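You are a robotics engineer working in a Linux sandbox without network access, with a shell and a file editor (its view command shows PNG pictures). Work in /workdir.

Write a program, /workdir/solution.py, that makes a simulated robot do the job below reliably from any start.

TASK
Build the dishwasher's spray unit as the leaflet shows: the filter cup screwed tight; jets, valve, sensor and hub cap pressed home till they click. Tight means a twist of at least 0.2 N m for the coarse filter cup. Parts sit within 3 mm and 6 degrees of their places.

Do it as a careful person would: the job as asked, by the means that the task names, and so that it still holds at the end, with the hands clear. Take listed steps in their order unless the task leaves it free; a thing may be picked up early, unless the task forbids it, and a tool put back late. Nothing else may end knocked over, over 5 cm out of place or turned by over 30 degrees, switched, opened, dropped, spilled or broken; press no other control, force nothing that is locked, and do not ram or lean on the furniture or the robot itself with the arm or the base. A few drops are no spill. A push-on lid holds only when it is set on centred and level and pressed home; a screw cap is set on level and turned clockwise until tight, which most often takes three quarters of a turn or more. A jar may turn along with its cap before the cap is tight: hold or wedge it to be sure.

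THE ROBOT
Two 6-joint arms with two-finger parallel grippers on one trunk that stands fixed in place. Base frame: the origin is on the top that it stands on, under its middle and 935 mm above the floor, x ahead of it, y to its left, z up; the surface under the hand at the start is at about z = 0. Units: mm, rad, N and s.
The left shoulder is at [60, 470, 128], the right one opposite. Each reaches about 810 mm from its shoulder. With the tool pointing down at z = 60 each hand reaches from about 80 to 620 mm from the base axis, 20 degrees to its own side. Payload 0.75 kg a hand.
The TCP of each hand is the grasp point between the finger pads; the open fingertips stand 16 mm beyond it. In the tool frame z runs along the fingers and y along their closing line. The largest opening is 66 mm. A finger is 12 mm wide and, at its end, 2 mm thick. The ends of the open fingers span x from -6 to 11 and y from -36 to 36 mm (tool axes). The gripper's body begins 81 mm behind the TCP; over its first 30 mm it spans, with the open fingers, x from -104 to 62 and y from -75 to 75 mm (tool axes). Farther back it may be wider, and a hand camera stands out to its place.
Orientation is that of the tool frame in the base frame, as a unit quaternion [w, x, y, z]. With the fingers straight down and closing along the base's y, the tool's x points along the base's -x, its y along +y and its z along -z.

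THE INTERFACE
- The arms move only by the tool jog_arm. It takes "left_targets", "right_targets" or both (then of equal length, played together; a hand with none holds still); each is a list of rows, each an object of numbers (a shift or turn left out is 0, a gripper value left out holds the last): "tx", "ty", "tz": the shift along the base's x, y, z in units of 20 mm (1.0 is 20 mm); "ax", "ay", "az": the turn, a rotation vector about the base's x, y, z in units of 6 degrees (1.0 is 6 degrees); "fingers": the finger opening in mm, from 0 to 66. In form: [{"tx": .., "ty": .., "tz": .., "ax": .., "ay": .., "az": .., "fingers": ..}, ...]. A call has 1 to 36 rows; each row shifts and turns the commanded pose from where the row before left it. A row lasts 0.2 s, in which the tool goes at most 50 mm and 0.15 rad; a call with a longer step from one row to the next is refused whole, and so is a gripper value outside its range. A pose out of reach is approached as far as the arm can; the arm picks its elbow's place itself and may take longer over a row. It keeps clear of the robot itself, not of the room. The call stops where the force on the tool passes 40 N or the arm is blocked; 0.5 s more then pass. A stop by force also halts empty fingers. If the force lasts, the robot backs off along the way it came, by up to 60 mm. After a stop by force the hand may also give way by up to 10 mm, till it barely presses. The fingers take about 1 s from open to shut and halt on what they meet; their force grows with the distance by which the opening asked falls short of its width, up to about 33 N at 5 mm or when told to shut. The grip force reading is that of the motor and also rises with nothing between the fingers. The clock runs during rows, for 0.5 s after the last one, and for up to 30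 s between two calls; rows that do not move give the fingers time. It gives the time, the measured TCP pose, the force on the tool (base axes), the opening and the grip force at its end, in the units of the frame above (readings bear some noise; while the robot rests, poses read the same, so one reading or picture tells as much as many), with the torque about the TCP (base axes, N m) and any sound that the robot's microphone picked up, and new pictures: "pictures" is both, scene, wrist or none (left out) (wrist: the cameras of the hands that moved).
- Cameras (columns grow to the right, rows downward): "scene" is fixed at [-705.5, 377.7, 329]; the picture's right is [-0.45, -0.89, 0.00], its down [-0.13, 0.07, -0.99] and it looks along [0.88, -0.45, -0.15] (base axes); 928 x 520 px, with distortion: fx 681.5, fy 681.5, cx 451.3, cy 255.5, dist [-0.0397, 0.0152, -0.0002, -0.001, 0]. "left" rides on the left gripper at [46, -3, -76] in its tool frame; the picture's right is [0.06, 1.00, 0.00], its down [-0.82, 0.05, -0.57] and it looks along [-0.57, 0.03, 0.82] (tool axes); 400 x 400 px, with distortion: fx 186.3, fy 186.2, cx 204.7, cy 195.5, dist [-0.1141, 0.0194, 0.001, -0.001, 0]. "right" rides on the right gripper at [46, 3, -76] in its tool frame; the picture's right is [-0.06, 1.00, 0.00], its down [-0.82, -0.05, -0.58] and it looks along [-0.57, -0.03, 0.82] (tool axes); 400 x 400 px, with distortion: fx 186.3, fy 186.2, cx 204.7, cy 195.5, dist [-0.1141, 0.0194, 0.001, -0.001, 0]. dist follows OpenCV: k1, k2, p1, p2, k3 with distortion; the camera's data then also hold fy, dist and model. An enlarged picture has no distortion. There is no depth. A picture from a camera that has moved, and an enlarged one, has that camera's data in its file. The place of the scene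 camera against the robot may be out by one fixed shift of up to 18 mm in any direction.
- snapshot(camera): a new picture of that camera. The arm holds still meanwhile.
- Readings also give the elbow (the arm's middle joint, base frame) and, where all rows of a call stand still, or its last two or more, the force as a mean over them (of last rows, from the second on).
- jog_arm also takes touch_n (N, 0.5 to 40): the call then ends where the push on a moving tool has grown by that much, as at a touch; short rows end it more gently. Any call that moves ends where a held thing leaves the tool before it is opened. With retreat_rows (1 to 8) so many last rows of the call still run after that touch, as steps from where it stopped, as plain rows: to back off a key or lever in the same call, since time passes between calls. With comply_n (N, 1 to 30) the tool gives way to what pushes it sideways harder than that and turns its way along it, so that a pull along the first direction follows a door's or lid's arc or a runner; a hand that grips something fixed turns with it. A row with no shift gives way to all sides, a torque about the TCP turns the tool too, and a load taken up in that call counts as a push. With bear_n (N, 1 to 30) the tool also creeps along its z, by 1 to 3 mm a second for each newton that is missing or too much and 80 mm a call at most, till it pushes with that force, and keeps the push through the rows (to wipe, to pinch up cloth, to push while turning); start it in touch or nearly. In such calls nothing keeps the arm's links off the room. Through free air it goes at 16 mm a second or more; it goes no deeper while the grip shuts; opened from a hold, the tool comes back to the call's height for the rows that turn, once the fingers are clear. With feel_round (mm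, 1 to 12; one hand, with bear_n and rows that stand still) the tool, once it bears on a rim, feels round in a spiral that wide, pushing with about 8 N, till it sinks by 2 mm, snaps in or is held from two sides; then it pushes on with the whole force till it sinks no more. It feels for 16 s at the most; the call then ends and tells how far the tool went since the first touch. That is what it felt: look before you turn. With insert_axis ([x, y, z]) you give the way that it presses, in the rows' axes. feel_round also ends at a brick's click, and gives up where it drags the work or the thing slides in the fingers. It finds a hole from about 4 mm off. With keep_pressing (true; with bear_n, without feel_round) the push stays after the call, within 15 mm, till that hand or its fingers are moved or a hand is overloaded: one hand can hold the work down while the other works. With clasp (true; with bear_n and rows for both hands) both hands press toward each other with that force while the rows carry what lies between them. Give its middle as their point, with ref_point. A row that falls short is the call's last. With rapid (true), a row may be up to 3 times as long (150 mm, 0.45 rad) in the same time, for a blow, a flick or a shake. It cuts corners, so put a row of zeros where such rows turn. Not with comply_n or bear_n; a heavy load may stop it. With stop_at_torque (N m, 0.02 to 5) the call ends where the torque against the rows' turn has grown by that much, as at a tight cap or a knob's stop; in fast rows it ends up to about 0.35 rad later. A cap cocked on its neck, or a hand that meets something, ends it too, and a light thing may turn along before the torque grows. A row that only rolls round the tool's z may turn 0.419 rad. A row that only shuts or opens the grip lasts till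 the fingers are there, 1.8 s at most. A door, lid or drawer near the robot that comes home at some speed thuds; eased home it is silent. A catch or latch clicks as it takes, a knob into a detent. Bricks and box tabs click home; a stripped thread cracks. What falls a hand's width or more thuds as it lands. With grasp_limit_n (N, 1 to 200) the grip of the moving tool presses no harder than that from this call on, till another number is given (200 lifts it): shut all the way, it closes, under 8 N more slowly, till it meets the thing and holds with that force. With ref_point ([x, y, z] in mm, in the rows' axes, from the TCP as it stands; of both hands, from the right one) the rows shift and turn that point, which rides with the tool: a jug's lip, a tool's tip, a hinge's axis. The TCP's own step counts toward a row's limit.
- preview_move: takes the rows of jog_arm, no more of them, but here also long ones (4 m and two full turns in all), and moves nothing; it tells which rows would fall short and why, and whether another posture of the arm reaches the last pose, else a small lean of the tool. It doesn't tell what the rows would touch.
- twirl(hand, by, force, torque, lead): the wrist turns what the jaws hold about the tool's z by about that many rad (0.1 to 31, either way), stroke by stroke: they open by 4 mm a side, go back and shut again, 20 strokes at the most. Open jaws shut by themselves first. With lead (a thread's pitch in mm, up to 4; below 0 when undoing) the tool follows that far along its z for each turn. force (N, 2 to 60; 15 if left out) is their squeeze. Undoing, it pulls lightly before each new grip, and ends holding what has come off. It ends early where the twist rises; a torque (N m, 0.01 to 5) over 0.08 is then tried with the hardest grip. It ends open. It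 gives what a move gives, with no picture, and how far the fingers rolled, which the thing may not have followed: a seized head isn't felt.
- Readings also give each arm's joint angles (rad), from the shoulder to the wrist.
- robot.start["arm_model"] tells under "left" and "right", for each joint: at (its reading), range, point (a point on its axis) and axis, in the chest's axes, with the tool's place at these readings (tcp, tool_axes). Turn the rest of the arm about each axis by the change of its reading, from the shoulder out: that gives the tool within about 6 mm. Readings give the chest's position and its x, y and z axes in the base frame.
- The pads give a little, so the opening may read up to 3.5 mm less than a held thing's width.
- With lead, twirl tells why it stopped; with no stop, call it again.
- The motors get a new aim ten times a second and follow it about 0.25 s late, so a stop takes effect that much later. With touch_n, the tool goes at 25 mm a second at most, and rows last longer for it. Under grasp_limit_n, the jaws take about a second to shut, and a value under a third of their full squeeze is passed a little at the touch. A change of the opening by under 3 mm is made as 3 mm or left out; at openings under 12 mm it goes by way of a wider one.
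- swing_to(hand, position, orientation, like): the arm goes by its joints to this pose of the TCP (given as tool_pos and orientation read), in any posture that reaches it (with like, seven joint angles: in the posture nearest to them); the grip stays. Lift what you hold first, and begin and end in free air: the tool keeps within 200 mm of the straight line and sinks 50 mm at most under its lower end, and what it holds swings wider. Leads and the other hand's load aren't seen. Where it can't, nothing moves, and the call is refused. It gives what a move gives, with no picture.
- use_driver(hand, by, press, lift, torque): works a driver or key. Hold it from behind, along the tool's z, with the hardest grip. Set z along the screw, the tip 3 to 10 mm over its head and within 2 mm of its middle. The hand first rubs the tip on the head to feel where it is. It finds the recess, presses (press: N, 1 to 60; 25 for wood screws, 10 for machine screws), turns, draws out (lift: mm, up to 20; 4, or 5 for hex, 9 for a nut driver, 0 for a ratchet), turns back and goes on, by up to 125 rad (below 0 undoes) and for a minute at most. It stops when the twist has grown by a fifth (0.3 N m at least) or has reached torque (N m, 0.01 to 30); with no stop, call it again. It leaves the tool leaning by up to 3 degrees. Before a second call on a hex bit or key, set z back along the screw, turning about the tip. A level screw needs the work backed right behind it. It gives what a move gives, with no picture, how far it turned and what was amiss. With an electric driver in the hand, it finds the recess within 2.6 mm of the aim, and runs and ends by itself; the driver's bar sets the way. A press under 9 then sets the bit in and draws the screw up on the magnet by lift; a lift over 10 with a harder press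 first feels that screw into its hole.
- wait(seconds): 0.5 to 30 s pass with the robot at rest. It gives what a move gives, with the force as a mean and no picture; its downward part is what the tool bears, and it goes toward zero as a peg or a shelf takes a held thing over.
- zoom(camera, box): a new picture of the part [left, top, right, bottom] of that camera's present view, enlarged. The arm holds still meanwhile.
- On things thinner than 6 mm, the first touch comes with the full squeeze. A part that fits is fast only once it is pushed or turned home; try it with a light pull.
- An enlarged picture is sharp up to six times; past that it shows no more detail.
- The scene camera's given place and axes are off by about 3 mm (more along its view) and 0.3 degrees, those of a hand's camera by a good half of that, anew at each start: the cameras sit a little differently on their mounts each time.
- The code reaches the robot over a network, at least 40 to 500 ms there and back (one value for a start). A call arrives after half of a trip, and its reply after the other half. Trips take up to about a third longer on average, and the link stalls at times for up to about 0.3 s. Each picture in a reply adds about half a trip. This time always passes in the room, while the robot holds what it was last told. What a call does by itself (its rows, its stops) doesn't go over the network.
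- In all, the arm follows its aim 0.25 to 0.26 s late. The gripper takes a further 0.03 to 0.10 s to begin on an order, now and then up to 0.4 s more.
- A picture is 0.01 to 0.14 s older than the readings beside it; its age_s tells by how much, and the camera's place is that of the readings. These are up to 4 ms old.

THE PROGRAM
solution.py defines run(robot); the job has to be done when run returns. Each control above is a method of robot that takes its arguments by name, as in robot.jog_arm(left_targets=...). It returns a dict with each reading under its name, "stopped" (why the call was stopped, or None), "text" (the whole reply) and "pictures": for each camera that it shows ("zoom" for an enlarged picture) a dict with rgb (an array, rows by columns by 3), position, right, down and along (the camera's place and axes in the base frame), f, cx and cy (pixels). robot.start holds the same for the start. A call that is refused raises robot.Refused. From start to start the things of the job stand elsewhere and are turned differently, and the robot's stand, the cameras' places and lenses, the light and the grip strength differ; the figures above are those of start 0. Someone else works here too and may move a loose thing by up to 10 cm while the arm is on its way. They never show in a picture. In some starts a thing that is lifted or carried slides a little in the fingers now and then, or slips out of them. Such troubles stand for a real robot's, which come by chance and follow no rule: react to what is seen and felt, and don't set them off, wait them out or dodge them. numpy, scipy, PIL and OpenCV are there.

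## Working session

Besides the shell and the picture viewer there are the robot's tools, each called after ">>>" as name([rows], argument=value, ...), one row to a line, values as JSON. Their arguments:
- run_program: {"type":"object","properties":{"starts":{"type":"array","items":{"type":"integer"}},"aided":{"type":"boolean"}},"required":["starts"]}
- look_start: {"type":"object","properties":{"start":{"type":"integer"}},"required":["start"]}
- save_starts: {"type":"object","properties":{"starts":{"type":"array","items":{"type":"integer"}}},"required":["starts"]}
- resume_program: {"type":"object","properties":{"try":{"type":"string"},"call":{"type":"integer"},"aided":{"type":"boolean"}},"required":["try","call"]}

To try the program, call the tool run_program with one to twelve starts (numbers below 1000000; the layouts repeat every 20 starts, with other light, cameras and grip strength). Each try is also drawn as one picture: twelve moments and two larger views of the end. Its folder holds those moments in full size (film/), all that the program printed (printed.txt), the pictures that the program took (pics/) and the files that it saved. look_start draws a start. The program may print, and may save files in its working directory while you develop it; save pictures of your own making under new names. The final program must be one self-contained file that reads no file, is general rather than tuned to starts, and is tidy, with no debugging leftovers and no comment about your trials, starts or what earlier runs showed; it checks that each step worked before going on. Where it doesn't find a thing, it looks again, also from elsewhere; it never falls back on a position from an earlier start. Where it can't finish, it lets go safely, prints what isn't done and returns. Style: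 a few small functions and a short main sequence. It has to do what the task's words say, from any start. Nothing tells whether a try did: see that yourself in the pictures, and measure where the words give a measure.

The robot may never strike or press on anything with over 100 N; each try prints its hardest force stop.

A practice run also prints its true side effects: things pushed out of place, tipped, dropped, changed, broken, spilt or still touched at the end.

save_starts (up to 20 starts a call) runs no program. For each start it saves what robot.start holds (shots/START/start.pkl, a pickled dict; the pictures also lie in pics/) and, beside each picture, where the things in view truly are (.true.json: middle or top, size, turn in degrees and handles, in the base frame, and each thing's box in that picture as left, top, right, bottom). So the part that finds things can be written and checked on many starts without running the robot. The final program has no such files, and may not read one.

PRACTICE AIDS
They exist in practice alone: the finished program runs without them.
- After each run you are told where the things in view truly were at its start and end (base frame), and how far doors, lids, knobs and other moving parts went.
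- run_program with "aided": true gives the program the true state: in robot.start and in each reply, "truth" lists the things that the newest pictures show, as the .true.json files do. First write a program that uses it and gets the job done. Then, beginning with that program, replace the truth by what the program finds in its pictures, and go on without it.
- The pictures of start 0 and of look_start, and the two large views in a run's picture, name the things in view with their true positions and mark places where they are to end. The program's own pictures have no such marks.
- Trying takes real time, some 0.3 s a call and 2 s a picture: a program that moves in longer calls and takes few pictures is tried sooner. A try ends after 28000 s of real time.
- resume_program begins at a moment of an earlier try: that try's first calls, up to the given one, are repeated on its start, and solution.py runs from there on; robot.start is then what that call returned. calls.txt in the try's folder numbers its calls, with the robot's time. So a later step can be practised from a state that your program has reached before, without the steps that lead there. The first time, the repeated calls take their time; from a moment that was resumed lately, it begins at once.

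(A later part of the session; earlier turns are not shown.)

```bash
cd /workdir && cat src/i_work.py src/j_main.py src/z_dev.py
```

```text
# ---------------------------------------------------------------- taking and fitting the parts

def easiest_tool(hand, tools, opening, part, seat=None):
    tool, _ = space_at(hand, seat, part)[0].easiest(tools, opening, RISE + (seat.mouth if seat else 0))
    if tool is None:
        raise Trouble('no room for the hand at the %s' % part.shape.name)
    return tool


def holds(hand, width):
    return -5 < hand.opening - width < 1.5


def pick(hold, part):
    """Looks closely at the part and lifts it, unless it turns out to lie otherwise than planned for."""
    hand, shape, expected = hold.hand, part.shape, part.pose
    tool = easiest_tool(hand, hold.tools(part), shape.gape(hold.grasp), part)
    travel(hand, up(tool, RISE), wide(shape.gape(hold.grasp)))
    seen = examine(hand, part)
    if norm(part.at - expected[:3, 3]) > 5 or part.axis @ expected[:3, 2] < 0.99:
        return
    tool = seen @ inv(expected) @ tool
    hand.settle(up(tool, 18), 1.2, 2, stride=10, fingers=shape.gape(hold.grasp))
    hand.settle(tool, 0.7, 3, stride=6)
    log('at grasp', g6(tool, hand.tool))
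    if hand.above(tool) > 4:
        raise Trouble('the fingers do not get round the %s' % shape.name)
    hand.grip(0, grasp_limit_n=shape.squeeze)
    log('grip', hand.opening, hand.readings[hand.name + '_gripper_force'])
    if not holds(hand, shape.span(hold.grasp)):
        raise Trouble('the fingers missed the %s' % shape.name)
    hand.held, hand.grasp, hand.picked_at = part, hold.grasp, tool @ inv(hold.grasp)
    hand.glide(up(tool, RISE), 12)
    check_grasp(hand)


def let_go(hand):
    opening, hand.held = hand.held.shape.gape(hand.grasp) if hand.held else min(hand.opening + 10, 66), None
    hand.grip(opening)
    hand.glide(up(hand.tool, 25), 8)


def set_down(hand, place, floor):
    part = hand.held
    hand.settle(up(place @ hand.grasp, 5), 1, 2, stride=10)
    hand.glide(up(place @ hand.grasp, -0.7), 2)
    log('set down', g6(place, part.pose))
    let_go(hand)
    part.floor = floor
    part.pose = part.rested()


def prop(hand, seat):
    """Sets the shut fingers on the spray arm's other end, so that a push on this seat can't lever the cap off."""
    arm = hand.bench.fitted(ARM)
    spot, (tool, _) = prop_spot(arm, seat), prop_pose(hand, seat)
    expected = put(arm.pose, spot)
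    travel(hand, up(tool, RISE), wide(0))
    tool = moved(tool, (put(sight_guide(hand, ARM, spot), spot) - expected) * (1, 1, 0))
    hand.grip(0, grasp_limit_n=200)
    hand.settle(tool, 0.8, 3, stride=10)
    hand.glide(up(tool, -10), 3)
    log('prop', hand.name, g6(up(tool, -10), hand.tool))


def go_to_work(hand, tool, seat, opening=None):
    is_propped = seat and seat.guide is ARM
    if is_propped:
        prop(hand.other, seat)
    travel(hand, tool, opening, alone=not is_propped)


def lift_prop(hand, seat):
    if seat.guide is ARM:
        hand.glide(up(hand.tool, 25), 6)


def push(pushes):
    """Has each hand of these (hand, tool pose, newtons) push down from that pose, all at once."""
    targets = {}
    for hand, tool, force in pushes:
        q = hand.joints_at(tool)
        targets[hand.name + '_targets'] = hand.rows(np.linspace(hand.aim, hand.aim_for(q, 0) + hand.load(q, -force * Z), 4)[1:])
    hand.call('jog_arm', **targets)


def press(hand, seat, goal, most):
    """Pushes toward the goal ever harder, till it clicks, catches, skids or bears that force. Tells whether it clicked."""
    bench, propped, force, heights = hand.bench, hand.other.tool, 3, [hand.above(goal)]
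    bench.heard = bench.heard.replace('snap', '')

    def push_with(newtons):
        pushes = [(hand, up(goal, hand.above(goal)), newtons)]
        push(pushes + [(hand.other, propped, newtons * abs(seat.at[0]) / END_SOCKETS[1])] * (seat.guide is ARM))

    with suppress(Trouble):
        while force <= most and 'snap' not in bench.heard and heights[-1] > -3.5:
            before = norm(gap(goal, hand.tool)[:2])
            push_with(force)
            log('  push', force, g6(goal, hand.tool), hand.readings[hand.name + '_ft_force'], g6(propped, hand.other.tool)[:3], hand.readings[hand.other.name + '_ft_force'])
            heights.append(hand.above(goal))
            is_caught = force >= 15 and heights[-1] > max(heights[2] - 0.4, seat.mouth - 2)
            if hand.held and (is_caught or norm(gap(goal, hand.tool)[:2]) > max(before + 1.5, 2.8)):
                break
            force += 3 * (heights[-1] > heights[-2] - 2)
    push_with(0)
    return 'snap' in bench.heard


def lower(hand, goal, height, depth):
    """Eases the tool this far past a height above the goal at which it may catch. Tells whether it got by."""
    hand.settle(up(goal, height + 3.5), stride=12)
    log('above', g6(up(goal, height + 3.5), hand.tool))
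    hand.glide(up(goal, height - depth), 2.2)
    log('  lower', float(height - depth), g6(goal, hand.tool), hand.readings[hand.name + '_ft_force'])
    return hand.above(goal) < height - depth / 2


def seat_in_sight(hand, seat):
    """The held part's pose in the seat, as the hand sees it, turned as little as may be."""
    guide = sight_guide(hand, seat.guide, np.add(seat.at, seat.mouth * Z))
    frames = seat.frame(guide) @ spins(seat.shape.spins if seat.shape.spins <= 2 else 720)
    return frames[np.argmax(frames[:, :3, 1] @ hand.held.pose[:3, 1])]


def enters(hand, seat, place):
    """Tries to put the held part into that place. Tells whether it went in far enough to be let go."""
    part, goal = hand.held, place @ hand.grasp
    if seat.fit in ('click', 'tight'):
        lower(hand, goal, seat.mouth, 3)
        part.is_home = press(hand, seat, goal, 33 if seat.fit == 'click' else 9)
        return part.is_home or (check_grasp(hand) and norm(seat_in_sight(hand, seat)[:3, 3] - part.at) < seat.mouth - 1.5)
    if not all(lower(hand, goal, height, 7) for height in (seat.mouth, *seat.ledges)):
        return False
    hand.glide(goal, 5)
    log('  down', g6(goal, hand.tool), hand.readings[hand.name + '_ft_force'])
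    part.is_home = seat.fit == 'loose'
    return hand.above(goal) < 7


def insert(hand, seat):
    bench, part = hand.bench, hand.held
    for nudge in np.vstack([0 * Z, 0 * Z, circle(0, 0, 0, 1.2)[::9]]):
        place = seat_in_sight(hand, seat)
        if enters(hand, seat, moved(place, nudge)):
            guide = bench.fitted(seat.guide)
            bench.loose.remove(part)
            guide.bears.append(part)
            part.seat = seat
            let_go(hand)
            part.pose = seat.frame(guide.pose)
            lift_prop(hand.other, seat)
            log('FITTED', part.shape.name, part.is_home, after(hand, part))
            return
        hand.glide(up(place @ hand.grasp, seat.mouth + RISE), 9)
        check_grasp(hand)
    raise Trouble('the %s does not go in' % part.shape.name)


def first_plan(bench, parts, goals):
    """A plan for the part in hand, or else for the nearest of these that has any. Returns the part, too."""
    for hand in bench.hands:
        if hand.held:
            return hand.held, plan(bench, hand.held, [Hold(hand, hand.grasp)], goals)
    trouble = Trouble('the %s is not to be found' % goals[0].shape.name)
    for part in sorted(parts, key=lambda part: (not any(part.discs), norm(part.at - bench.sump.at))):
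        is_unsure = part.shape.disc and part.is_lying and not any(part.discs)
        try:
            steps_ahead = plan(bench, part, [part] + [Thing(part.shape, part.pose @ part.shape.flip)] * bool(is_unsure), goals)
        except Trouble as reason:
            trouble = reason
            continue
        part.pose = steps_ahead[0].pose
        return part, steps_ahead
    raise trouble


def bring(bench, parts, goals):
    """Takes one of the parts to one of the goals, setting it down and taking it anew wherever that is needed."""
    for _ in range(20):
        part, (first, second, *_) = first_plan(bench, parts, goals)
        parts = [part]
        if isinstance(second, Hold):
            pick(second, part)
            continue
        hand, seat = first.hand, second.seat
        tool = easiest_tool(hand, first.tools(second), part.shape.gape(first.grasp), part, seat)
        go_to_work(hand, up(tool, RISE + (seat.mouth if seat else 0)), seat)
        if check_grasp(hand):
            insert(hand, seat) if seat else set_down(hand, tool @ inv(first.grasp), 0)
            if second in goals:
                return
    raise Trouble('the %s does not get to its place' % part.shape.name)


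def install(bench, seats):
    bring(bench, [part for part in bench.loose if part.shape is seats[0].shape],
          [Thing(seat.shape, seat.frame(bench.fitted(seat.guide).pose), seat=seat) for seat in seats])


def clear_away(bench):
    """Moves those loose parts into the open that the spray arm would shut in."""
    for part in [part for part in bench.loose if part.shape is not ARM and not stays_in_reach(bench, part, part)]:
        clutter = cKDTree(np.vstack([bench.clutter] + [fixture.points for fixture in FIXTURES]))
        bring(bench, [part], [place for place in resting_places(bench, part)
                              if norm(place.at - bench.sump.at) > 260 and clutter.query(place.at)[0] > 150])


def top_lean(hand, part, place):
    """How far to the side the top of a peg is that sticks askew above this place."""
    if not part.shape.disc:
        return 0 * Z
    others = [thing for thing in hand.bench.things if thing is not part]
    found = fit(hand.look(part.points), Thing(part.shape, up(place, 3)), (0.4, 0.4, 1.2, 0.1, 0.1, 0), 0, others)
    log('lean', found.score, g6(place, found.pose))
    return found.pose[:3, 2] * (1, 1, 0) * part.shape.height * (found.score > 0.5)


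def press_home(bench, part):
    """Presses a part that sticks in its seat home with the fingertips, set apart so that it can't tip."""
    seat, is_tight = part.seat, part.seat.fit == 'tight'
    opening, spot = part.shape.width * (0.8 if is_tight else 0.45), np.add(seat.at, part.shape.height * Z)
    expected, options = put(bench.fitted(seat.guide).pose, spot), []
    for hand in bench.hands:
        space, help_cost = space_at(hand, seat, part)
        for slant in (0, 18, 33):
            goal, cost = space.easiest(touches(expected, [slant]), opening, RISE + seat.mouth)
            options.append((cost + help_cost + slant, hand, goal))
    cost, hand, goal = min(options, key=lambda option: option[0])
    if cost == np.inf:
        raise Trouble('no room to press the %s' % part.shape.name)
    go_to_work(hand, up(goal, RISE + seat.mouth), seat, wide(opening))
    guide = sight_guide(hand, seat.guide, np.add(seat.at, seat.mouth * Z))
    goal, lean = moved(goal, put(guide, spot) - expected), top_lean(hand, part, seat.frame(guide))
    hand.grip(opening, grasp_limit_n=200)
    lower(hand, moved(goal, lean), seat.mouth, 4)
    clicked = press(hand, seat, goal, 24 if is_tight else 36)
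    height = hand.above(goal)
    hand.glide(up(goal, seat.mouth + 20), 9)
    lift_prop(hand.other, seat)
    part.is_home = clicked or abs(height) < 2.5
    log('PRESSED', part.shape.name, clicked, height, hand.opening, after(hand, part))
    if not part.is_home:
        if height < 0:
            bench.fitted(seat.guide).bears.remove(part)
        raise Trouble('the %s is not home' % part.shape.name)


def take_to_turn(bench, part, angle, squeeze):
    """Grips a fitted part from above, so that the wrist can turn it by that angle. Returns the hand."""
    seat, grasp, options = part.seat, grasps(part.shape)[0], []
    for hand in bench.hands:
        space = Space(hand, without=[part])
        for tool in Hold(hand, grasp).tools(part):
            sweep = np.array([rolled(tool, turn) for turn in steps(0, angle, 0.3)])
            cost = strain(hand.side, sweep).max()
            if cost < np.inf and abs(np.diff(joints_for(hand.side, sweep)[:, 5])).max() < 1:
                options += [(cost, hand, tool)] * all(space.room(stop, part.shape.gape(grasp)) > 1 for stop in sweep)
    if not options:
        raise Trouble('no room to turn the %s' % part.shape.name)
    _, hand, tool = min(options, key=lambda option: option[0])
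    expected = part.at
    travel(hand, up(tool, RISE + 10), part.shape.gape(grasp))
    sight_guide(hand, SUMP, (0, 0, DECK))
    tool = moved(tool, measure(hand.look(part.points), part, (2, 2, 2, 0.005, 0.005, 0), 5)[:3, 3] - expected)
    hand.settle(up(tool, 16), 1, 2)
    hand.settle(tool, 0.6, 3, stride=6)
    hand.grip(0, grasp_limit_n=squeeze)
    log('turn grip', hand.opening, g6(tool, hand.tool), tool[2, 3])
    if not holds(hand, part.shape.width):
        raise Trouble('the fingers missed the %s' % part.shape.name)
    return hand


def rolled(tool, angle):
    """The tool turned anticlockwise about the upright line through its fingertips."""
    tip = put(tool, PINCH)
    return pose(tip, angle * Z) @ pose(-tip) @ tool


def screw_tight(bench, cup, stroke=-3.9, pitch=4.0):
    """Turns the cup clockwise by its flange till the twist has grown well past what counts as tight."""
    free_twists = []
    for _ in range(5):
        hand = take_to_turn(bench, cup, stroke, 24)
        start = hand.tool
        for angles in np.linspace(0, stroke, 66)[1:].reshape(-1, 5):
            hand.jog([hand.aim_for(hand.joints_at(up(rolled(start, angle), angle * pitch / (2 * np.pi))), 0) for angle in angles])
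            twist = hand.readings[hand.name + '_moment'][2]
            log('  turn', float(angles[-1]), hand.readings[hand.name + '_moment'], hand.readings[hand.name + '_ft_force'], g6(start, hand.tool)[2], 'lag %.4f' % (hand.aim[5] - hand.joints[5]))
            cup.is_home = len(free_twists) > 0 and twist > np.median(free_twists) + 0.27
            if cup.is_home:
                break
            free_twists.append(min(twist, 0.2))
        cup.pose = up(cup.pose, hand.tool[2, 3] - start[2, 3])
        let_go(hand)
        if cup.is_home:
            log('TIGHT', after(hand, cup))
            return
    raise Trouble('the filter cup does not get tight')


def arm_angle(bench):
    """How far the spray arm has to turn to lie along the sump."""
    return (gap(bench.fitted(ARM).pose, bench.sump.pose)[5] + np.pi / 2) % np.pi - np.pi / 2


def straighten_arm(bench):
    """Turns the spray arm back along the sump if it has swung round on its hub."""
    arm = bench.fitted(ARM)
    for _ in range(4):
        hand = min(bench.hands, key=lambda hand: norm(arm.at - shoulder(hand.side)))
        travel(hand, easiest_tool(hand, touches(arm.at + 90 * Z), 66, arm), 66)
        sight_guide(hand, SUMP, (0, 0, DECK))
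        sight_guide(hand, ARM, (0, 0, 0))
        angle = arm_angle(bench)
        log('arm angle', angle / DEG)
        if abs(angle) < 2.5 * DEG:
            return
        hand = take_to_turn(bench, arm, angle, 8)
        hand.glide(rolled(hand.tool, angle))
        let_go(hand)
        arm.move_to(moved(arm.pose, np.r_[0, 0, 0, angle * Z]))
    raise Trouble('the spray arm does not lie along the sump')


# ---------------------------------------------------------------- the job

def free_hands(bench):
    """Puts back what a hand still holds, and takes both hands out of the way."""
    for hand in bench.hands:
        if hand.held and not holds(hand, hand.held.shape.span(hand.grasp)):
            bench.loose.remove(hand.held)
            hand.held = None
        if not hand.held and hand.opening > 5:
            hand.grip(min(hand.opening + 10, 66))
    for hand in sorted(bench.hands, key=lambda hand: hand.opening < 5):
        park(hand)
    for hand in bench.hands:
        if hand.held:
            travel(hand, up(hand.picked_at @ hand.grasp, RISE))
            set_down(hand, hand.picked_at)
            park(hand)


def advance(bench):
    """Takes the next step of the leaflet. Tells whether the job is done."""
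    if 'pop' in bench.heard and bench.fitted(CAP):
        bench.fitted(CAP).is_home = False
    bench.heard, bench.errand = '', None
    unfastened, seats = [part for part in bench.sump.family() if not part.is_home], free_seats(bench)
    log('=== step', checkpoint(bench))
    if unfastened:
        (screw_tight if unfastened[0].seat.fit == 'screw' else press_home)(bench, unfastened[0])
    elif seats:
        if seats[0].shape is ARM:
            clear_away(bench)
        if seats[0].guide is ARM and abs(arm_angle(bench)) > 10 * DEG:
            straighten_arm(bench)
        install(bench, [seat for seat in seats if seat.shape is seats[0].shape])
    else:
        straighten_arm(bench)
        free_hands(bench)
    return not (unfastened or seats or 'pop' in bench.heard)


def give_up(bench):
    for _ in range(3):
        with suppress(Trouble):
            free_hands(bench)
    done = [thing.seat for thing in bench.things if thing.is_home]
    print('Not done:', ', '.join(seat.shape.name for seat in SEATS if seat not in done) or 'turning the spray arm along the sump')


def run(robot):
    bench, setbacks, headings = Bench(robot), 0, cycle((0, 0, 0.8, -0.8))
    for _ in range(80):
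        try:
            if setbacks or not bench.sump:
                free_hands(bench)
                if setbacks > 1 or any(map(bench.lacks, KIT)):
                    (search if bench.sump else survey)(bench, next(headings))
            if advance(bench):
                print('The spray unit is built.')
                return
            setbacks = 0
        except Trouble as trouble:
            log('TROUBLE', trouble)
            if bench.errand:
                bench.errand[0].mishaps.append(bench.errand[1])
            setbacks += 1
            if setbacks > 3:
                break
    give_up(bench)


# ================================================================ DEV ONLY
import os as _os, pickle as _pickle, time as _time, traceback as _tb
np.set_printoptions(precision=1, suppress=True, linewidth=200)
class _Dev:
    file = None; n = 0; clock = 0; calls = []
def log(*a):
    if _Dev.file is None: _Dev.file = open('log.txt', 'w')
    _Dev.file.write('%4d %6.1f ' % (_Dev.n, _Dev.clock) + ' '.join('%.2f' % x if isinstance(x, float) else str(x) for x in a) + '\n'); _Dev.file.flush()
def g6(a, b): return gap(a, b) * np.repeat((1, 1 / DEG), 3)
class _Spy:
    def __init__(s, robot): s.robot, s.start, s.Refused, s.last = robot, robot.start, robot.Refused, dict(robot.start)
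    def __getattr__(s, name):
        def f(**kw):
            try: r = getattr(s.robot, name)(**kw)
            except s.Refused as e:
                log('REFUSED', name, e); raise
            _Dev.n += 1; s.last.update(r); _Dev.clock = s.last['clock']
            odd = [l for l in r['text'].split('\n') if not l.startswith(('left', 'right', 'clock', 'chest', 'taken')) and 'times; it has' not in l]
            if odd or r['stopped']: log('   *', name, r['stopped'] or '', ' | '.join(odd)[:400])
            _Dev.calls.append((name, kw, {k: v for k, v in r.items() if k not in ('pictures', 'text')}))
            return r
        return f
_look = Hand.look
def _look2(self, *a, **k):
    v = _look(self, *a, **k); v.n = _Dev.n; p, q, op = v.source
    _Dev.calls[-1][2]['view'] = dict(pic={k: x for k, x in p.items() if k != 'rgb'}, camera=v.camera, tool=v.tool, q=q, op=op, hand=self.name, fits=[])
    cv2.imwrite('v%04d.png' % v.n, p['rgb'][..., ::-1]); return v
Hand.look = _look2
_glide = Hand.glide
def _glide2(self, target, *a, **k):
    b = self.joints; lead = self.lead.copy(); r = _glide(self, target, *a, **k)
    _Dev.calls[-1][2]['glide'] = dict(hand=self.name, before=b, want=self.joints_at(target), got=self.joints, lead=lead, miss=g6(target, self.tool), caller=_tb.extract_stack()[-2].name); return r
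Hand.glide = _glide2
_fit = fit
def fit(view, thing, doubt, search=0.0, others=()):
    F = _fit(view, thing, doubt, search, others)
    if hasattr(view, 'n'): _Dev.calls[view.n - 1][2]['view']['fits'].append((thing.shape.name, thing.pose, doubt, search, F.pose, F.score, F.count, [(o.shape.name, o.pose) for o in others]))
    return F
def tell(chain):
    return ' > '.join('%s%d' % (n.hand.name[0].upper() + 'e' * int(abs(n.grasp[2, 1]) > .5), round(np.arccos(-np.clip(n.grasp[2, 2], -1, 1)) / DEG)) if isinstance(n, Hold) else
                      'seat%d' % n.seat.at[0] if n.seat else '(%d,%d,%s)' % (*n.middle[:2], '%d' % (bearing(n.axis) / DEG) if n.is_lying else 'up') for n in chain)
def crop(view, top):
    s = int(26 * view.scale(top)); cv2.imwrite('d%04d.png' % _Dev.n, cv2.resize(cv2.getRectSubPix(np.ascontiguousarray(view.source[0]['rgb'][..., ::-1]), (s, s), tuple(map(float, view.pixels(top)))), (96, 96), interpolation=cv2.INTER_AREA)); return ''
def after(hand, part):
    b = hand.bench; guide = b.fitted(part.seat.guide); v = hand.look(np.vstack([part.points + o for o in circle(0, 0, 0, 8)[::9]]))
    G = fit(v, guide, (1.5, 1.5, 1, .002, .002, .002), 3, [t for t in b.things if t is not guide]); P = part.seat.frame(G.pose); P = max(P @ spins(part.shape.spins), key=lambda f: f[:3, 0] @ part.pose[:3, 0])
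    F = max(fit(v, Thing(part.shape, moved(P, np.r_[0, 0, 0, x, y, 0])), (.4, .4, .6, .1, .1, .001) if part.shape.disc else (1, 1, 2, .03, .03, .05), 0, [t for t in b.things if t is not part]) for x, y in ((0, 0), (.1, 0), (-.1, 0), (0, .1), (0, -.1))[:5 if part.shape.disc else 1])
    return '%.2f %d %s guide %.2f %d %s' % (F.score, F.count, g6(P, F.pose), G.score, G.count, g6(guide.pose, G.pose)[:3])
def draw_map(b, V):
    im = cv2.cvtColor(np.clip(top_view(V, [], 10, LIGHT), 0, 255).astype(np.uint8), cv2.COLOR_GRAY2BGR); px = lambda p: ((p[:, :2] - COUNTER[0, 0, :2]) / CELL).round().astype(np.int32)
    u = px(b.clutter); im[u[:, 0], u[:, 1]] = np.c_[255 - b.clutter[:, 2] * .9, 0 * u[:, 0], b.clutter[:, 2] * .9]
    for p in b.things:
        for so in p.shape.solids: cv2.polylines(im, [cv2.convexHull(px(put(p.pose, so.corners()))[:, ::-1].copy())], True, (0, 255, 0))
    cv2.imwrite('map%04d.png' % _Dev.n, im[::-1, ::-1]); return [s.name for s in dict.fromkeys(KIT) if b.lacks(s)]
def _pack(t): return (t.shape.name, t.pose, t.floor, [_pack(x) for x in t.bears], t.seat and SEATS.index(t.seat) + 1, t.is_home, t.discs)
def _unpack(d): return Thing(next(s for s in KIT + [SUMP] if s.name == d[0]), d[1], d[2], [_unpack(x) for x in d[3]], SEATS[d[4] - 1] if d[4] else None, d[5], d[6])
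def checkpoint(b):
    if not _os.path.exists('start.pkl'): _pickle.dump(b.hands[0].robot.start, open('start.pkl', 'wb'))
    _pickle.dump((_pack(b.sump), [_pack(t) for t in b.loose], np.float16(b.clutter), [(h.errors, h.lead, h.aim, h.aim_is_known, h.command) for h in b.hands], {k: v for k, v in b.readings.items() if k != 'pictures'}), open('s%04d.pkl' % _Dev.n, 'wb'))
    return 'cpu %.0f' % _time.process_time()
def restore(b, path):
    s, l, c, hs, rd = _pickle.load(open(path, 'rb')); b.sump, b.loose, b.clutter = _unpack(s), [_unpack(t) for t in l], c.astype(float); b.readings.update(rd)
    for h, x in zip(b.hands, hs): h.errors, h.lead, h.aim, h.aim_is_known, h.command = (*x, chain(h.side, x[2])[0])[:5]
_init = Bench.__init__
def _init2(self, robot):
    path = globals().get('RESUME')
    if path: robot.start = _pickle.load(open(_os.path.dirname(path) + '/start.pkl', 'rb')); _Dev.n = _Dev.n0 = int(path[-8:-4]); _Dev.calls += [('', {}, {})] * _Dev.n
    _init(self, robot)
    if path: restore(self, path)
Bench.__init__ = _init2
_run = run
def run(robot):
    t = _time.time()
    try: _run(_Spy(robot))
    except Exception:
        log('CRASH', _tb.format_exc())
    finally:
        log('END real %.0f cpu %.0f' % (_time.time() - t, _time.process_time())); _pickle.dump(_Dev.calls, open('calls.pkl', 'wb'))
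```

```bash
cd /workdir && cat src/a_geom.py src/b_shape.py src/c_vision.py
```

```text
"""Builds the dishwasher's spray unit in the leaflet's order, guided by the two hand cameras."""
from contextlib import suppress
from dataclasses import dataclass, field
from functools import cache
from heapq import heappop, heappush
from itertools import combinations, count, cycle

import cv2
import numpy as np
from numpy.linalg import inv, norm
from scipy.optimize import least_squares
from scipy.spatial import cKDTree
from scipy.spatial.transform import Rotation

X, Y, Z = np.eye(3)
DEG = np.pi / 180


class Trouble(Exception):
    """A step did not work."""


# ---------------------------------------------------------------- poses (4 x 4 matrices, mm)

def pose(at=(0, 0, 0), turn=(0, 0, 0)):
    out = np.eye(4)
    out[:3, :3], out[:3, 3] = cv2.Rodrigues(np.array(turn, float))[0], at
    return out


def put(frame, points):
    return np.asarray(points) @ frame[:3, :3].T + frame[:3, 3]


def moved(frame, step):
    """The frame shifted by step[:3] and turned about its origin by step[3:], in the outer axes."""
    out = pose(turn=step[3:]) @ frame if len(step) > 3 else frame.copy()
    out[:3, 3] = frame[:3, 3] + step[:3]
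    return out


def up(frame, rise):
    return moved(frame, rise * Z)


def gap(start, end):
    """The step that takes one frame to the other."""
    return np.r_[end[:3, 3] - start[:3, 3], Rotation.from_matrix(end[:3, :3] @ start[:3, :3].T).as_rotvec()]


def unit(v):
    return v / (norm(v, axis=-1, keepdims=True) + 1e-12)


def bearing(v):
    return np.arctan2(v[..., 1], v[..., 0])


def turns(number):
    return np.arange(number) * 2 * np.pi / number


@cache
def spins(number):
    return np.array([pose(turn=angle * Z) for angle in turns(number)])


def circle(x, y, z, r):
    return spins(36)[:, :3, 0] * r + (x, y, z)


def steps(start, end, stride):
    return np.linspace(start, end, int(np.ceil(np.max(abs(np.subtract(end, start)) / stride))) + 1)


def grid(*axes):
    return np.stack(np.meshgrid(*axes, indexing='ij'), -1).reshape(-1, len(axes)).astype(float)


# ---------------------------------------------------------------- the arms' geometry

SIDES = {'left': -1, 'right': 1}
UPPER_ARM, ELBOW_CRANK, FOREARM, HAND_LENGTH = 305.9, 0.1966, 300.0, 199.8
LOWEST = np.array([-3.05, -1.81, 0.2, -3.05, -1.83, -3.05])
HIGHEST = np.array([3.05, 1.22, 3.1, 3.05, 2.19, 3.05])


def attitude(heading, tilt=0.0):
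    """The tool pointing down, then tilted toward the heading about the line on which its fingers close."""
    return pose(turn=heading * Z) @ pose(turn=(np.pi - tilt) * Y)


def shoulder(side):
    return np.array([60.0, -470 * side, 128])


def chain(side, q):
    """The tool's pose, and each joint's place and axis."""
    axes = (side * Z, Y, Y, side * Z, Y, side * Z)
    links = (shoulder(side), 0 * Z, UPPER_ARM * (np.sin(ELBOW_CRANK) * X + np.cos(ELBOW_CRANK) * Z),
             FOREARM * Z, 0 * Z, 0 * Z)
    frame, joints = np.eye(4), []
    for link, axis, angle in zip(links, axes, q):
        frame = frame @ pose(link, axis * angle)
        joints.append((frame[:3, 3], frame[:3, :3] @ axis))
    return frame @ pose(HAND_LENGTH * Z), *np.swapaxes(joints, 0, 1)


def joints_for(side, tool):
    """The joint angles for one tool pose or many. Where the arm is too short, the elbow is stretched past its limit."""
    wrist = tool[..., :3, 3] - HAND_LENGTH * tool[..., :3, 2] - shoulder(side)
    bend = np.arccos(np.clip(((wrist ** 2).sum(-1) - UPPER_ARM ** 2 - FOREARM ** 2) / (2 * UPPER_ARM * FOREARM), -1, 1))
    lean = np.arccos(unit(wrist)[..., 2]) - np.arctan2(FOREARM * np.sin(bend), UPPER_ARM + FOREARM * np.cos(bend))
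    rest = Rotation.from_euler('zy', -np.stack([bearing(wrist), lean + bend], -1)).as_matrix() @ tool[..., :3, :3]
    return np.stack([side * bearing(wrist), lean - ELBOW_CRANK, bend + ELBOW_CRANK, side * bearing(rest[..., 2]),
                     np.arccos(np.clip(rest[..., 2, 2], -1, 1)), side * np.arctan2(rest[..., 2, 1], -rest[..., 2, 0])], -1)


def weight_torques(side, q):
    """What the arm's own weight asks of each joint (N m)."""
    tool, places, axes = chain(side, q)
    lumps = ((2, 8.7, places[2]), (3, 4.0, places[3]), (6, 7.4, put(tool, (-12, 0, -120))))
    return sum((np.arange(6) < n) * np.cross(axes, at - places)[:, 2] * -weight / 1000 for n, weight, at in lumps)


# ---------------------------------------------------------------- shapes

ANY, LIGHT, DARK = (0, 0, 0), (0.33, 0.33, 0.33), (-0.33, -0.33, -0.33)
RED, BROWN, ORANGE, YELLOW, GREEN, SKY, BLUE = (tuple(np.cos(hue * DEG - turns(3))) for hue in (3, 17, 24, 50, 123, 207, 215))


def cloud(slices, spacing):
    """Points that fill a body which is given by slices (z, x range, y range)."""
    return np.vstack([grid(steps(*row[1:3], spacing), steps(*row[3:], spacing), row[:1])
                      for a, b in zip(slices, slices[1:]) for row in steps(np.hstack(a), np.hstack(b), spacing)])


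@dataclass
class Solid:
    """An upright drum (size: its radius) or block (size: its half sides). Its outline is seen by its tint."""
    low: float
    high: float
    size: object
    tint: tuple = None
    x: float = 0
    y: float = 0
    bevel: float = 0
    bore: float = 0

    def corners(self):
        levels = ((self.low, self.bevel), (self.low + self.bevel, 0), (self.high - self.bevel, 0), (self.high, self.bevel))
        if np.ndim(self.size):
            return np.vstack([grid((-1, 1), (-1, 1), [z]) * (*np.subtract(self.size, less), 1) + (self.x, self.y, 0)
                              for z, less in levels])
        return np.vstack([circle(self.x, self.y, z, self.size - less) for z, less in levels])

    def slices(self):
        half_x, half_y = np.broadcast_to(self.size, 2)
        return [(z, (self.x - half_x, self.x + half_x), (self.y - half_y, self.y + half_y)) for z in (self.low, self.high)]

    def distance(self, points):
        x, y, z = points[..., 0] - self.x, points[..., 1] - self.y, points[..., 2]
        if np.ndim(self.size):
            across = np.maximum(abs(x) - self.size[0], abs(y) - self.size[1])
        else:
            across = np.sqrt(x * x + y * y) - self.size
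        along = np.maximum(self.low - z, z - self.high)
        outside = np.maximum(np.maximum(across, along), 0.707 * (across + along + self.bevel))
        return np.maximum(outside, self.bore - np.sqrt(x * x + y * y)) if self.bore else outside


@dataclass(eq=False)
class Shape:
    """A kind of part. Its frame lies in its foot, with z toward its top."""
    name: str
    solids: list
    rims: list = ()           # (points, tint) of the edges that show on its upper faces
    marks: list = ()          # (middle, inner radius, outer radius, tint) of the patches that give it away from above
    grip: tuple = None        # the point between the pads
    width: float = 0          # how wide it is there
    bite: float = 5           # how far the fingertips go past that point
    squeeze: float = 200      # the most that the grip may press (N)
    spins: int = 16           # how many turns about its axis are told apart that all look alike
    lies: float = None        # the tilt at which it lies on its side
    disc: float = None        # the radius of the disc that tells its top from its foot

    def __post_init__(self):
        self.height = max(solid.high for solid in self.solids)
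        self.corners = np.vstack([solid.corners() for solid in self.solids])
        self.points = np.vstack([cloud(solid.slices(), 16) for solid in self.solids])
        self.flip = pose(self.height * Z, np.pi * X)
        self.reach = norm(self.points - self.height / 2 * Z, axis=1).max()

    def span(self, grasp):
        """How wide it is between the fingers of a tool with this pose in its frame."""
        return self.height if abs(grasp[2, 1]) > 0.5 else self.width

    def gape(self, grasp):
        return min(self.span(grasp) + 11, 66)

    def resting(self, place, heading, tilt=0.0):
        """Its pose when it rests on that place with its top tilted toward the heading."""
        frame = pose(place, heading * Z) @ pose(turn=tilt * Y) @ pose(-self.height / 2 * Z)
        return up(frame, place[2] - put(frame, self.corners)[:, 2].min())


@dataclass(eq=False)
class Thing:
    shape: Shape
    pose: np.ndarray
    floor: float = 0                              # the height of what it rests on while it is loose
    bears: list = field(default_factory=list)     # the things that are fitted to it
    seat: object = None                           # where it is fitted itself
    is_home: bool = False
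    discs: tuple = ((), ())                       # how clearly each look at its top, and at its foot, showed a disc

    def move_to(self, frame):
        for thing in self.bears:
            thing.move_to(frame @ inv(self.pose) @ thing.pose)
        self.pose = frame

    def reverse(self):
        """Takes its other end for its top."""
        self.pose, self.discs = self.pose @ self.shape.flip, self.discs[::-1]

    def rested(self):
        """Its pose, set right for a thing that rests on its floor."""
        tilt = self.shape.lies if self.is_lying else np.arccos(np.sign(self.axis[2]))
        heading = bearing(self.axis) if self.is_lying else bearing(self.pose[:, 1]) - np.pi / 2
        return self.shape.resting((*self.middle[:2], self.floor), heading, tilt)

    @property
    def is_lying(self):
        return abs(self.axis[2]) < 0.7

    def family(self):
        return [self] + [member for thing in self.bears for member in thing.family()]

    @property
    def at(self):
        return self.pose[:3, 3]

    @property
    def axis(self):
        return self.pose[:3, 2]

    @property
    def middle(self):
        return self.at + self.axis * self.shape.height / 2

    @property
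    def points(self):
        return put(self.pose, self.shape.points)


def clearance(points, things):
    """Each point's distance from the nearest of the things, up to 70 mm."""
    nearest, flat = np.full(points.shape[:-1], 70.0), points.reshape(-1, 3)
    low, high = flat.min(0), flat.max(0)
    for thing in things:
        if norm(thing.middle - np.clip(thing.middle, low, high)) < thing.shape.reach + 70:
            local = (points - thing.at) @ thing.pose[:3, :3]
            for solid in thing.shape.solids:
                nearest = np.minimum(nearest, solid.distance(local))
    return nearest


def ring(name, height, radius, bore, tint, bevel=0.5, **traits):
    rims = [(circle(0, 0, z, r), ANY) for z, r in ((height, radius - bevel), (height, bore + 1), (height - 1, bore), (1, bore))]
    return Shape(name, [Solid(0, height, radius, ANY if tint is LIGHT else tint, bevel=bevel, bore=bore)], rims,
                 [(height * Z, bore, radius, tint)], width=2 * radius, **traits)


def peg(name, levels, radius, tint, **traits):
    return Shape(name, [Solid(low, high, radius, tint, bevel=0.9) for low, high in zip(levels, levels[1:])], [],
                 [(1.3 * radius * Z, 0, 1.2 * radius, tint)], width=2 * radius, bite=5.3, lies=90 * DEG, **traits)


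DECK, WELL = 44, 82
SENSOR_PORT, VALVE_PORT = (-64, 46), (-64, -36)
INNER_SOCKETS, END_SOCKETS = (-50, 50, -85, 85, -120, 120), (-155, 155)

SUMP = Shape('sump',
             [Solid(0, DECK - 0.1, (111, 76), None, 25), Solid(DECK, 82, 16, ANY, bevel=1.5), Solid(81, 135, 10, ANY, bevel=1),
              Solid(DECK, 52, 13.4, GREEN, *SENSOR_PORT, bore=10.3), Solid(DECK, 52, 13.4, RED, *VALVE_PORT, bore=10.3)],
             [(grid((-85, 135), (-75, 75), [DECK]), LIGHT), (circle(WELL, 0, DECK, 26.6), DARK), (circle(0, 0, 135, 6.8), DARK)],
             [((*SENSOR_PORT, 54), 0, 14, GREEN), ((*VALVE_PORT, 54), 0, 14, RED), ((WELL, 0, DECK), 0, 26, DARK)], spins=1)
SENSOR = peg('sensor', (0, 28), 10, GREEN, grip=18 * Z, disc=5.1)
VALVE = peg('valve', (0, 24), 10, RED, grip=16 * Z, disc=6.8)
WASH_JET = peg('wash jet', (0, 6, 19), 7, BLUE, grip=13 * Z, disc=1.8)
DRIVE_JET = peg('drive jet', (0, 6, 19), 7, ORANGE, grip=13 * Z, disc=3.3)
TUBE = ring('filter tube', 47, 25.6, 20.4, LIGHT, 0.7, grip=41 * Z)
SEAL = ring('hub seal', 8, 16.1, 10.3, BROWN, 0.2, grip=4.5 * Z, bite=3, squeeze=7)
BEARING = ring('bearing ring', 10, 18, 10.4, LIGHT, grip=5.5 * Z, bite=3.5)
THRUST = ring('thrust ring', 8, 15, 10.4, YELLOW, grip=4.5 * Z, bite=3)
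CAP = Shape('hub cap', [Solid(0, 14.5, 16, ANY), Solid(0, 17.5, 13)], [(circle(0, 0, 17.5, 13), ANY), (circle(0, 0, 14.5, 16), ANY)],
            [(16 * Z, 0, 16, LIGHT)], grip=8 * Z, width=32, bite=4)
CUP = Shape('filter cup', [Solid(0, 47, 19.5, SKY, bevel=1.5), Solid(47, 51, 29, SKY, bevel=0.7), Solid(51, 70, 21)], [],
            [(38 * Z, 0, 32, SKY)], grip=49 * Z, width=58, lies=78 * DEG)
STRAINER = Shape('strainer', [Solid(0, 0.9, (37, 59), bore=17.1), Solid(0, 0.9, (39, 59), None, WELL, bore=26.9),
                              Solid(0, 0.9, (9, 59), None, 40), Solid(1, 21, (5.9, 19.7), ANY, 35, bevel=1)],
                 [(grid((-37, 121), (-59, 59), [1]), ANY), (circle(0, 0, 1, 17.1), ANY), (circle(WELL, 0, 1, 26.9), ANY)],
                 [(Z, 0, 17, DARK), (WELL * X + Z, 0, 27, DARK)], grip=(35, 0, 14), width=40, spins=1)
ARM = Shape('spray arm',
            [Solid(0, 18, 22, bore=10.3), Solid(0, 12.9, (172, 15))]
            + [Solid(13, 18.3, 10.2, ORANGE if x in END_SOCKETS else ANY, x, bore=7.3) for x in INNER_SOCKETS + END_SOCKETS],
            [(circle(0, 0, 18, 10.3), DARK), (circle(0, 0, 18, 21.9), LIGHT)]
            + [(circle(x, 0, 13.2, 5), DARK) for x in INNER_SOCKETS + END_SOCKETS],
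            [((x, 0, 17), 0, 11, ORANGE) for x in END_SOCKETS], grip=9 * Z, width=44, spins=2)
TOP_WORKS = Shape('room for the spray arm', [Solid(95, 138, (178, 28)), Solid(95, 147, 25)])

# In the order in which they are best told from all else.
KIT = [ARM, STRAINER, CUP, TUBE, THRUST, BEARING, CAP, SEAL, VALVE, SENSOR] + [DRIVE_JET] * 2 + [WASH_JET] * 6


# ---------------------------------------------------------------- measuring in a picture

class View:
    """A picture with the camera's pose, and the pixels that the fingers leave free."""

    def __init__(self, picture, camera, blinds=()):
        self.rgb = cv2.GaussianBlur(picture['rgb'].astype(np.float32), (0, 0), 0.7)
        self.camera, self.eye = camera, camera[:3, 3]
        self.f, self.centre = picture['f'], np.array([picture['cx'], picture['cy']])
        self.lens = picture.get('dist', (0, 0, 0, 0))[:4]
        self.free = np.zeros(self.rgb.shape[:2], np.uint8)
        self.free[3:-3, 3:-3] = 1
        self.free = self.free_of(blinds)

    def free_of(self, bodies):
        """The free pixels that none of these bodies, given by their corners, covers."""
        free = self.free.copy()
        for corners in bodies:
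            corners = corners[(corners - self.eye) @ self.camera[:3, 2] > 5]
            if len(corners):
                cv2.fillConvexPoly(free, cv2.convexHull(self.pixels(corners).round().astype(np.int32)), 0)
        return free

    def pixels(self, points):
        x, y, z = np.moveaxis((points - self.eye) @ self.camera[:3, :3], -1, 0)
        x, y = x / np.maximum(z, 1), y / np.maximum(z, 1)
        (k1, k2, p1, p2), r2 = self.lens, np.minimum(x * x + y * y, 4)
        stretch = 1 + r2 * (k1 + k2 * r2) + 2 * (p2 * x + p1 * y)
        return self.f * np.stack([x * stretch + p2 * r2, y * stretch + p1 * r2], -1) + self.centre

    def sample(self, pixels, image=None):
        image = self.rgb if image is None else image
        values = cv2.remap(image, np.float32(pixels).reshape(len(pixels), -1, 2), None, cv2.INTER_LINEAR)
        return values.reshape(pixels.shape[:-1] + image.shape[2:])

    def shows(self, points):
        return self.sample(self.pixels(points), self.free) > 0

    def scale(self, point):
        """Pixels to the millimetre at that point."""
        return self.f / max((point - self.eye) @ self.camera[:3, 2], 20)


def unhidden(view, points, things):
    """Which of the points the camera sees past the fingers and the things."""
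    rays = unit(view.eye - points)
    at_feet = [((thing.at - points) @ thing.axis + 0.45) / np.maximum(rays @ thing.axis, 0.01) for thing in things]
    ways = np.c_[np.tile(np.geomspace(1.2, 130, 40), (len(points), 1)), np.clip(at_feet, 1.2, 200).T]
    ways = np.minimum(ways, norm(view.eye - points, axis=1, keepdims=True))
    return view.shows(points) & (clearance(points[:, None] + rays[:, None] * ways[..., None], things).min(1) > -0.25)


def edges(view, thing, others=()):
    """Points on the thing's visible edges (in its frame), their outward picture normals and their tints."""
    shape, found = thing.shape, []
    loops = [(solid.corners(), solid.tint, True) for solid in shape.solids if solid.tint is not None]
    if (view.eye - thing.at) @ thing.axis > shape.height:
        loops += [(points, tint, False) for points, tint in shape.rims]
    for points, tint, is_outline in loops:
        pixels = view.pixels(put(thing.pose, points))
        order = cv2.convexHull(np.float32(pixels), returnPoints=False)[:, 0]
        order = np.r_[order, order[0]]
        way = np.r_[0, np.cumsum(norm(np.diff(pixels[order], axis=0), axis=1))]
        stops = np.linspace(0, way[-1], int(np.clip(way[-1] / 4, 16, 80)), endpoint=False)
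        here, ahead, behind = (np.transpose([np.interp((stops + d) % way[-1], way, c) for c in points[order].T])
                               for d in (0, 1, -1))
        tangent = unit(view.pixels(put(thing.pose, ahead)) - view.pixels(put(thing.pose, behind)))
        found.append(np.c_[here, tangent[:, 1], -tangent[:, 0], np.tile(tint, (len(here), 1))])
    found = np.vstack(found)
    found = found[unhidden(view, put(thing.pose, found[:, :3]), [thing, *others])]
    return found[:, :3], found[:, 3:5], found[:, 5:]


def contrast(view, pixels, normals, tints, width=0.8):
    """How strongly the picture changes across the edges: toward their tint, or in any way if they have none."""
    step = view.sample(pixels - width * normals[:, None]) - view.sample(pixels + width * normals[:, None])
    plain = np.sqrt((step ** 2).mean(-1))
    strength = np.where(tints.any(1)[:, None], np.maximum((step * tints[:, None]).sum(-1), 0), plain)
    return strength * view.sample(pixels, view.free)


def best_shift(view, pixels, normals, tints, reach):
    """The shift in the picture, within reach, that lays the edges on the most contrast."""
    stride = max(1.0, reach / 12)
    shifts = grid(*[np.arange(-np.ceil(reach / stride), np.ceil(reach / stride) + 1) * stride] * 2)
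    strength = contrast(view, pixels[:, None] + shifts, normals, tints, stride)
    return shifts[np.argmax((strength / (strength + 25)).mean(0) * (1 - 0.15 * (shifts ** 2).sum(1) / reach ** 2))]


def nearest_edges(view, pixels, normals, tints, reach):
    """For each point: how far along its normal the likeliest picture edge lies, and how much that counts."""
    offsets = np.arange(-2 * reach - 1, 2 * reach + 1.01, 0.5)
    strength = contrast(view, pixels[:, None] + normals[:, None] * offsets[:, None], normals, tints)
    before, middle, after = strength[:, :-2], strength[:, 1:-1], strength[:, 2:]
    peaks = middle * (middle >= before) * (middle > after) * (before * after > 0)
    pick = np.arange(len(pixels)), np.argmax(peaks * np.exp(-0.5 * (offsets[1:-1] / reach) ** 2), 1)
    fine = 0.25 * (before - after)[pick] / np.minimum((before - 2 * middle + after)[pick], -1e-6)
    return offsets[1:-1][pick[1]] + np.clip(fine, -0.5, 0.5), peaks[pick] ** 2 / (peaks[pick] ** 2 + 36)


@dataclass
class Fit:
    score: float = 0.0                # the share of the visible edges that the picture bears out
    pose: np.ndarray = None
    count: int = 0                    # how many edge points were visible
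    certainty: np.ndarray = None      # information matrix of a step from the pose

    def __lt__(self, other):
        return self.score < other.score


def fit(view, thing, doubt, search=0.0, others=()):
    """Fits the thing's edges to the picture. doubt: the spread of its pose (6, or 6 x n); search: mm to look around."""
    doubt = np.diag(doubt) if np.ndim(doubt) == 1 else doubt
    start, state, shift = thing.pose, np.zeros(doubt.shape[1]), np.zeros(2)
    scale = view.scale(thing.middle)
    for reach in np.geomspace(np.clip(1.5 * scale, 2.5, 8), np.clip(0.3 * scale, 0.9, 2), 6):
        points, normals, tints = edges(view, thing, others)
        if len(points) < 10:
            return Fit(0.0, start)
        points = put(thing.pose, points)
        pixels = view.pixels(points)
        if search:
            shift = best_shift(view, pixels, normals, tints, search * scale)
        offsets, weights = nearest_edges(view, pixels + shift, normals, tints, reach)
        slopes = np.transpose([((view.pixels(points + 0.1 * axis) - pixels) * normals).sum(1) / 0.1 for axis in (X, Y, Z)])
        slopes = np.c_[slopes, np.cross(points - thing.at, slopes)]
        levers, wanted, misses = slopes @ doubt, offsets + normals @ shift, offsets
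        for _ in range(4):
            trust = weights / (1 + (misses / reach) ** 2) ** 2 / reach ** 2
            step = np.linalg.solve(levers.T * trust @ levers + np.eye(len(state)), levers.T * trust @ wanted - state)
            misses = wanted - levers @ step
        state, shift, search = state + step, np.zeros(2), 0
        thing = Thing(thing.shape, moved(start, doubt @ state))
    return Fit(np.mean(weights * (abs(misses) < reach)), thing.pose, len(points), slopes.T * trust @ slopes)
```

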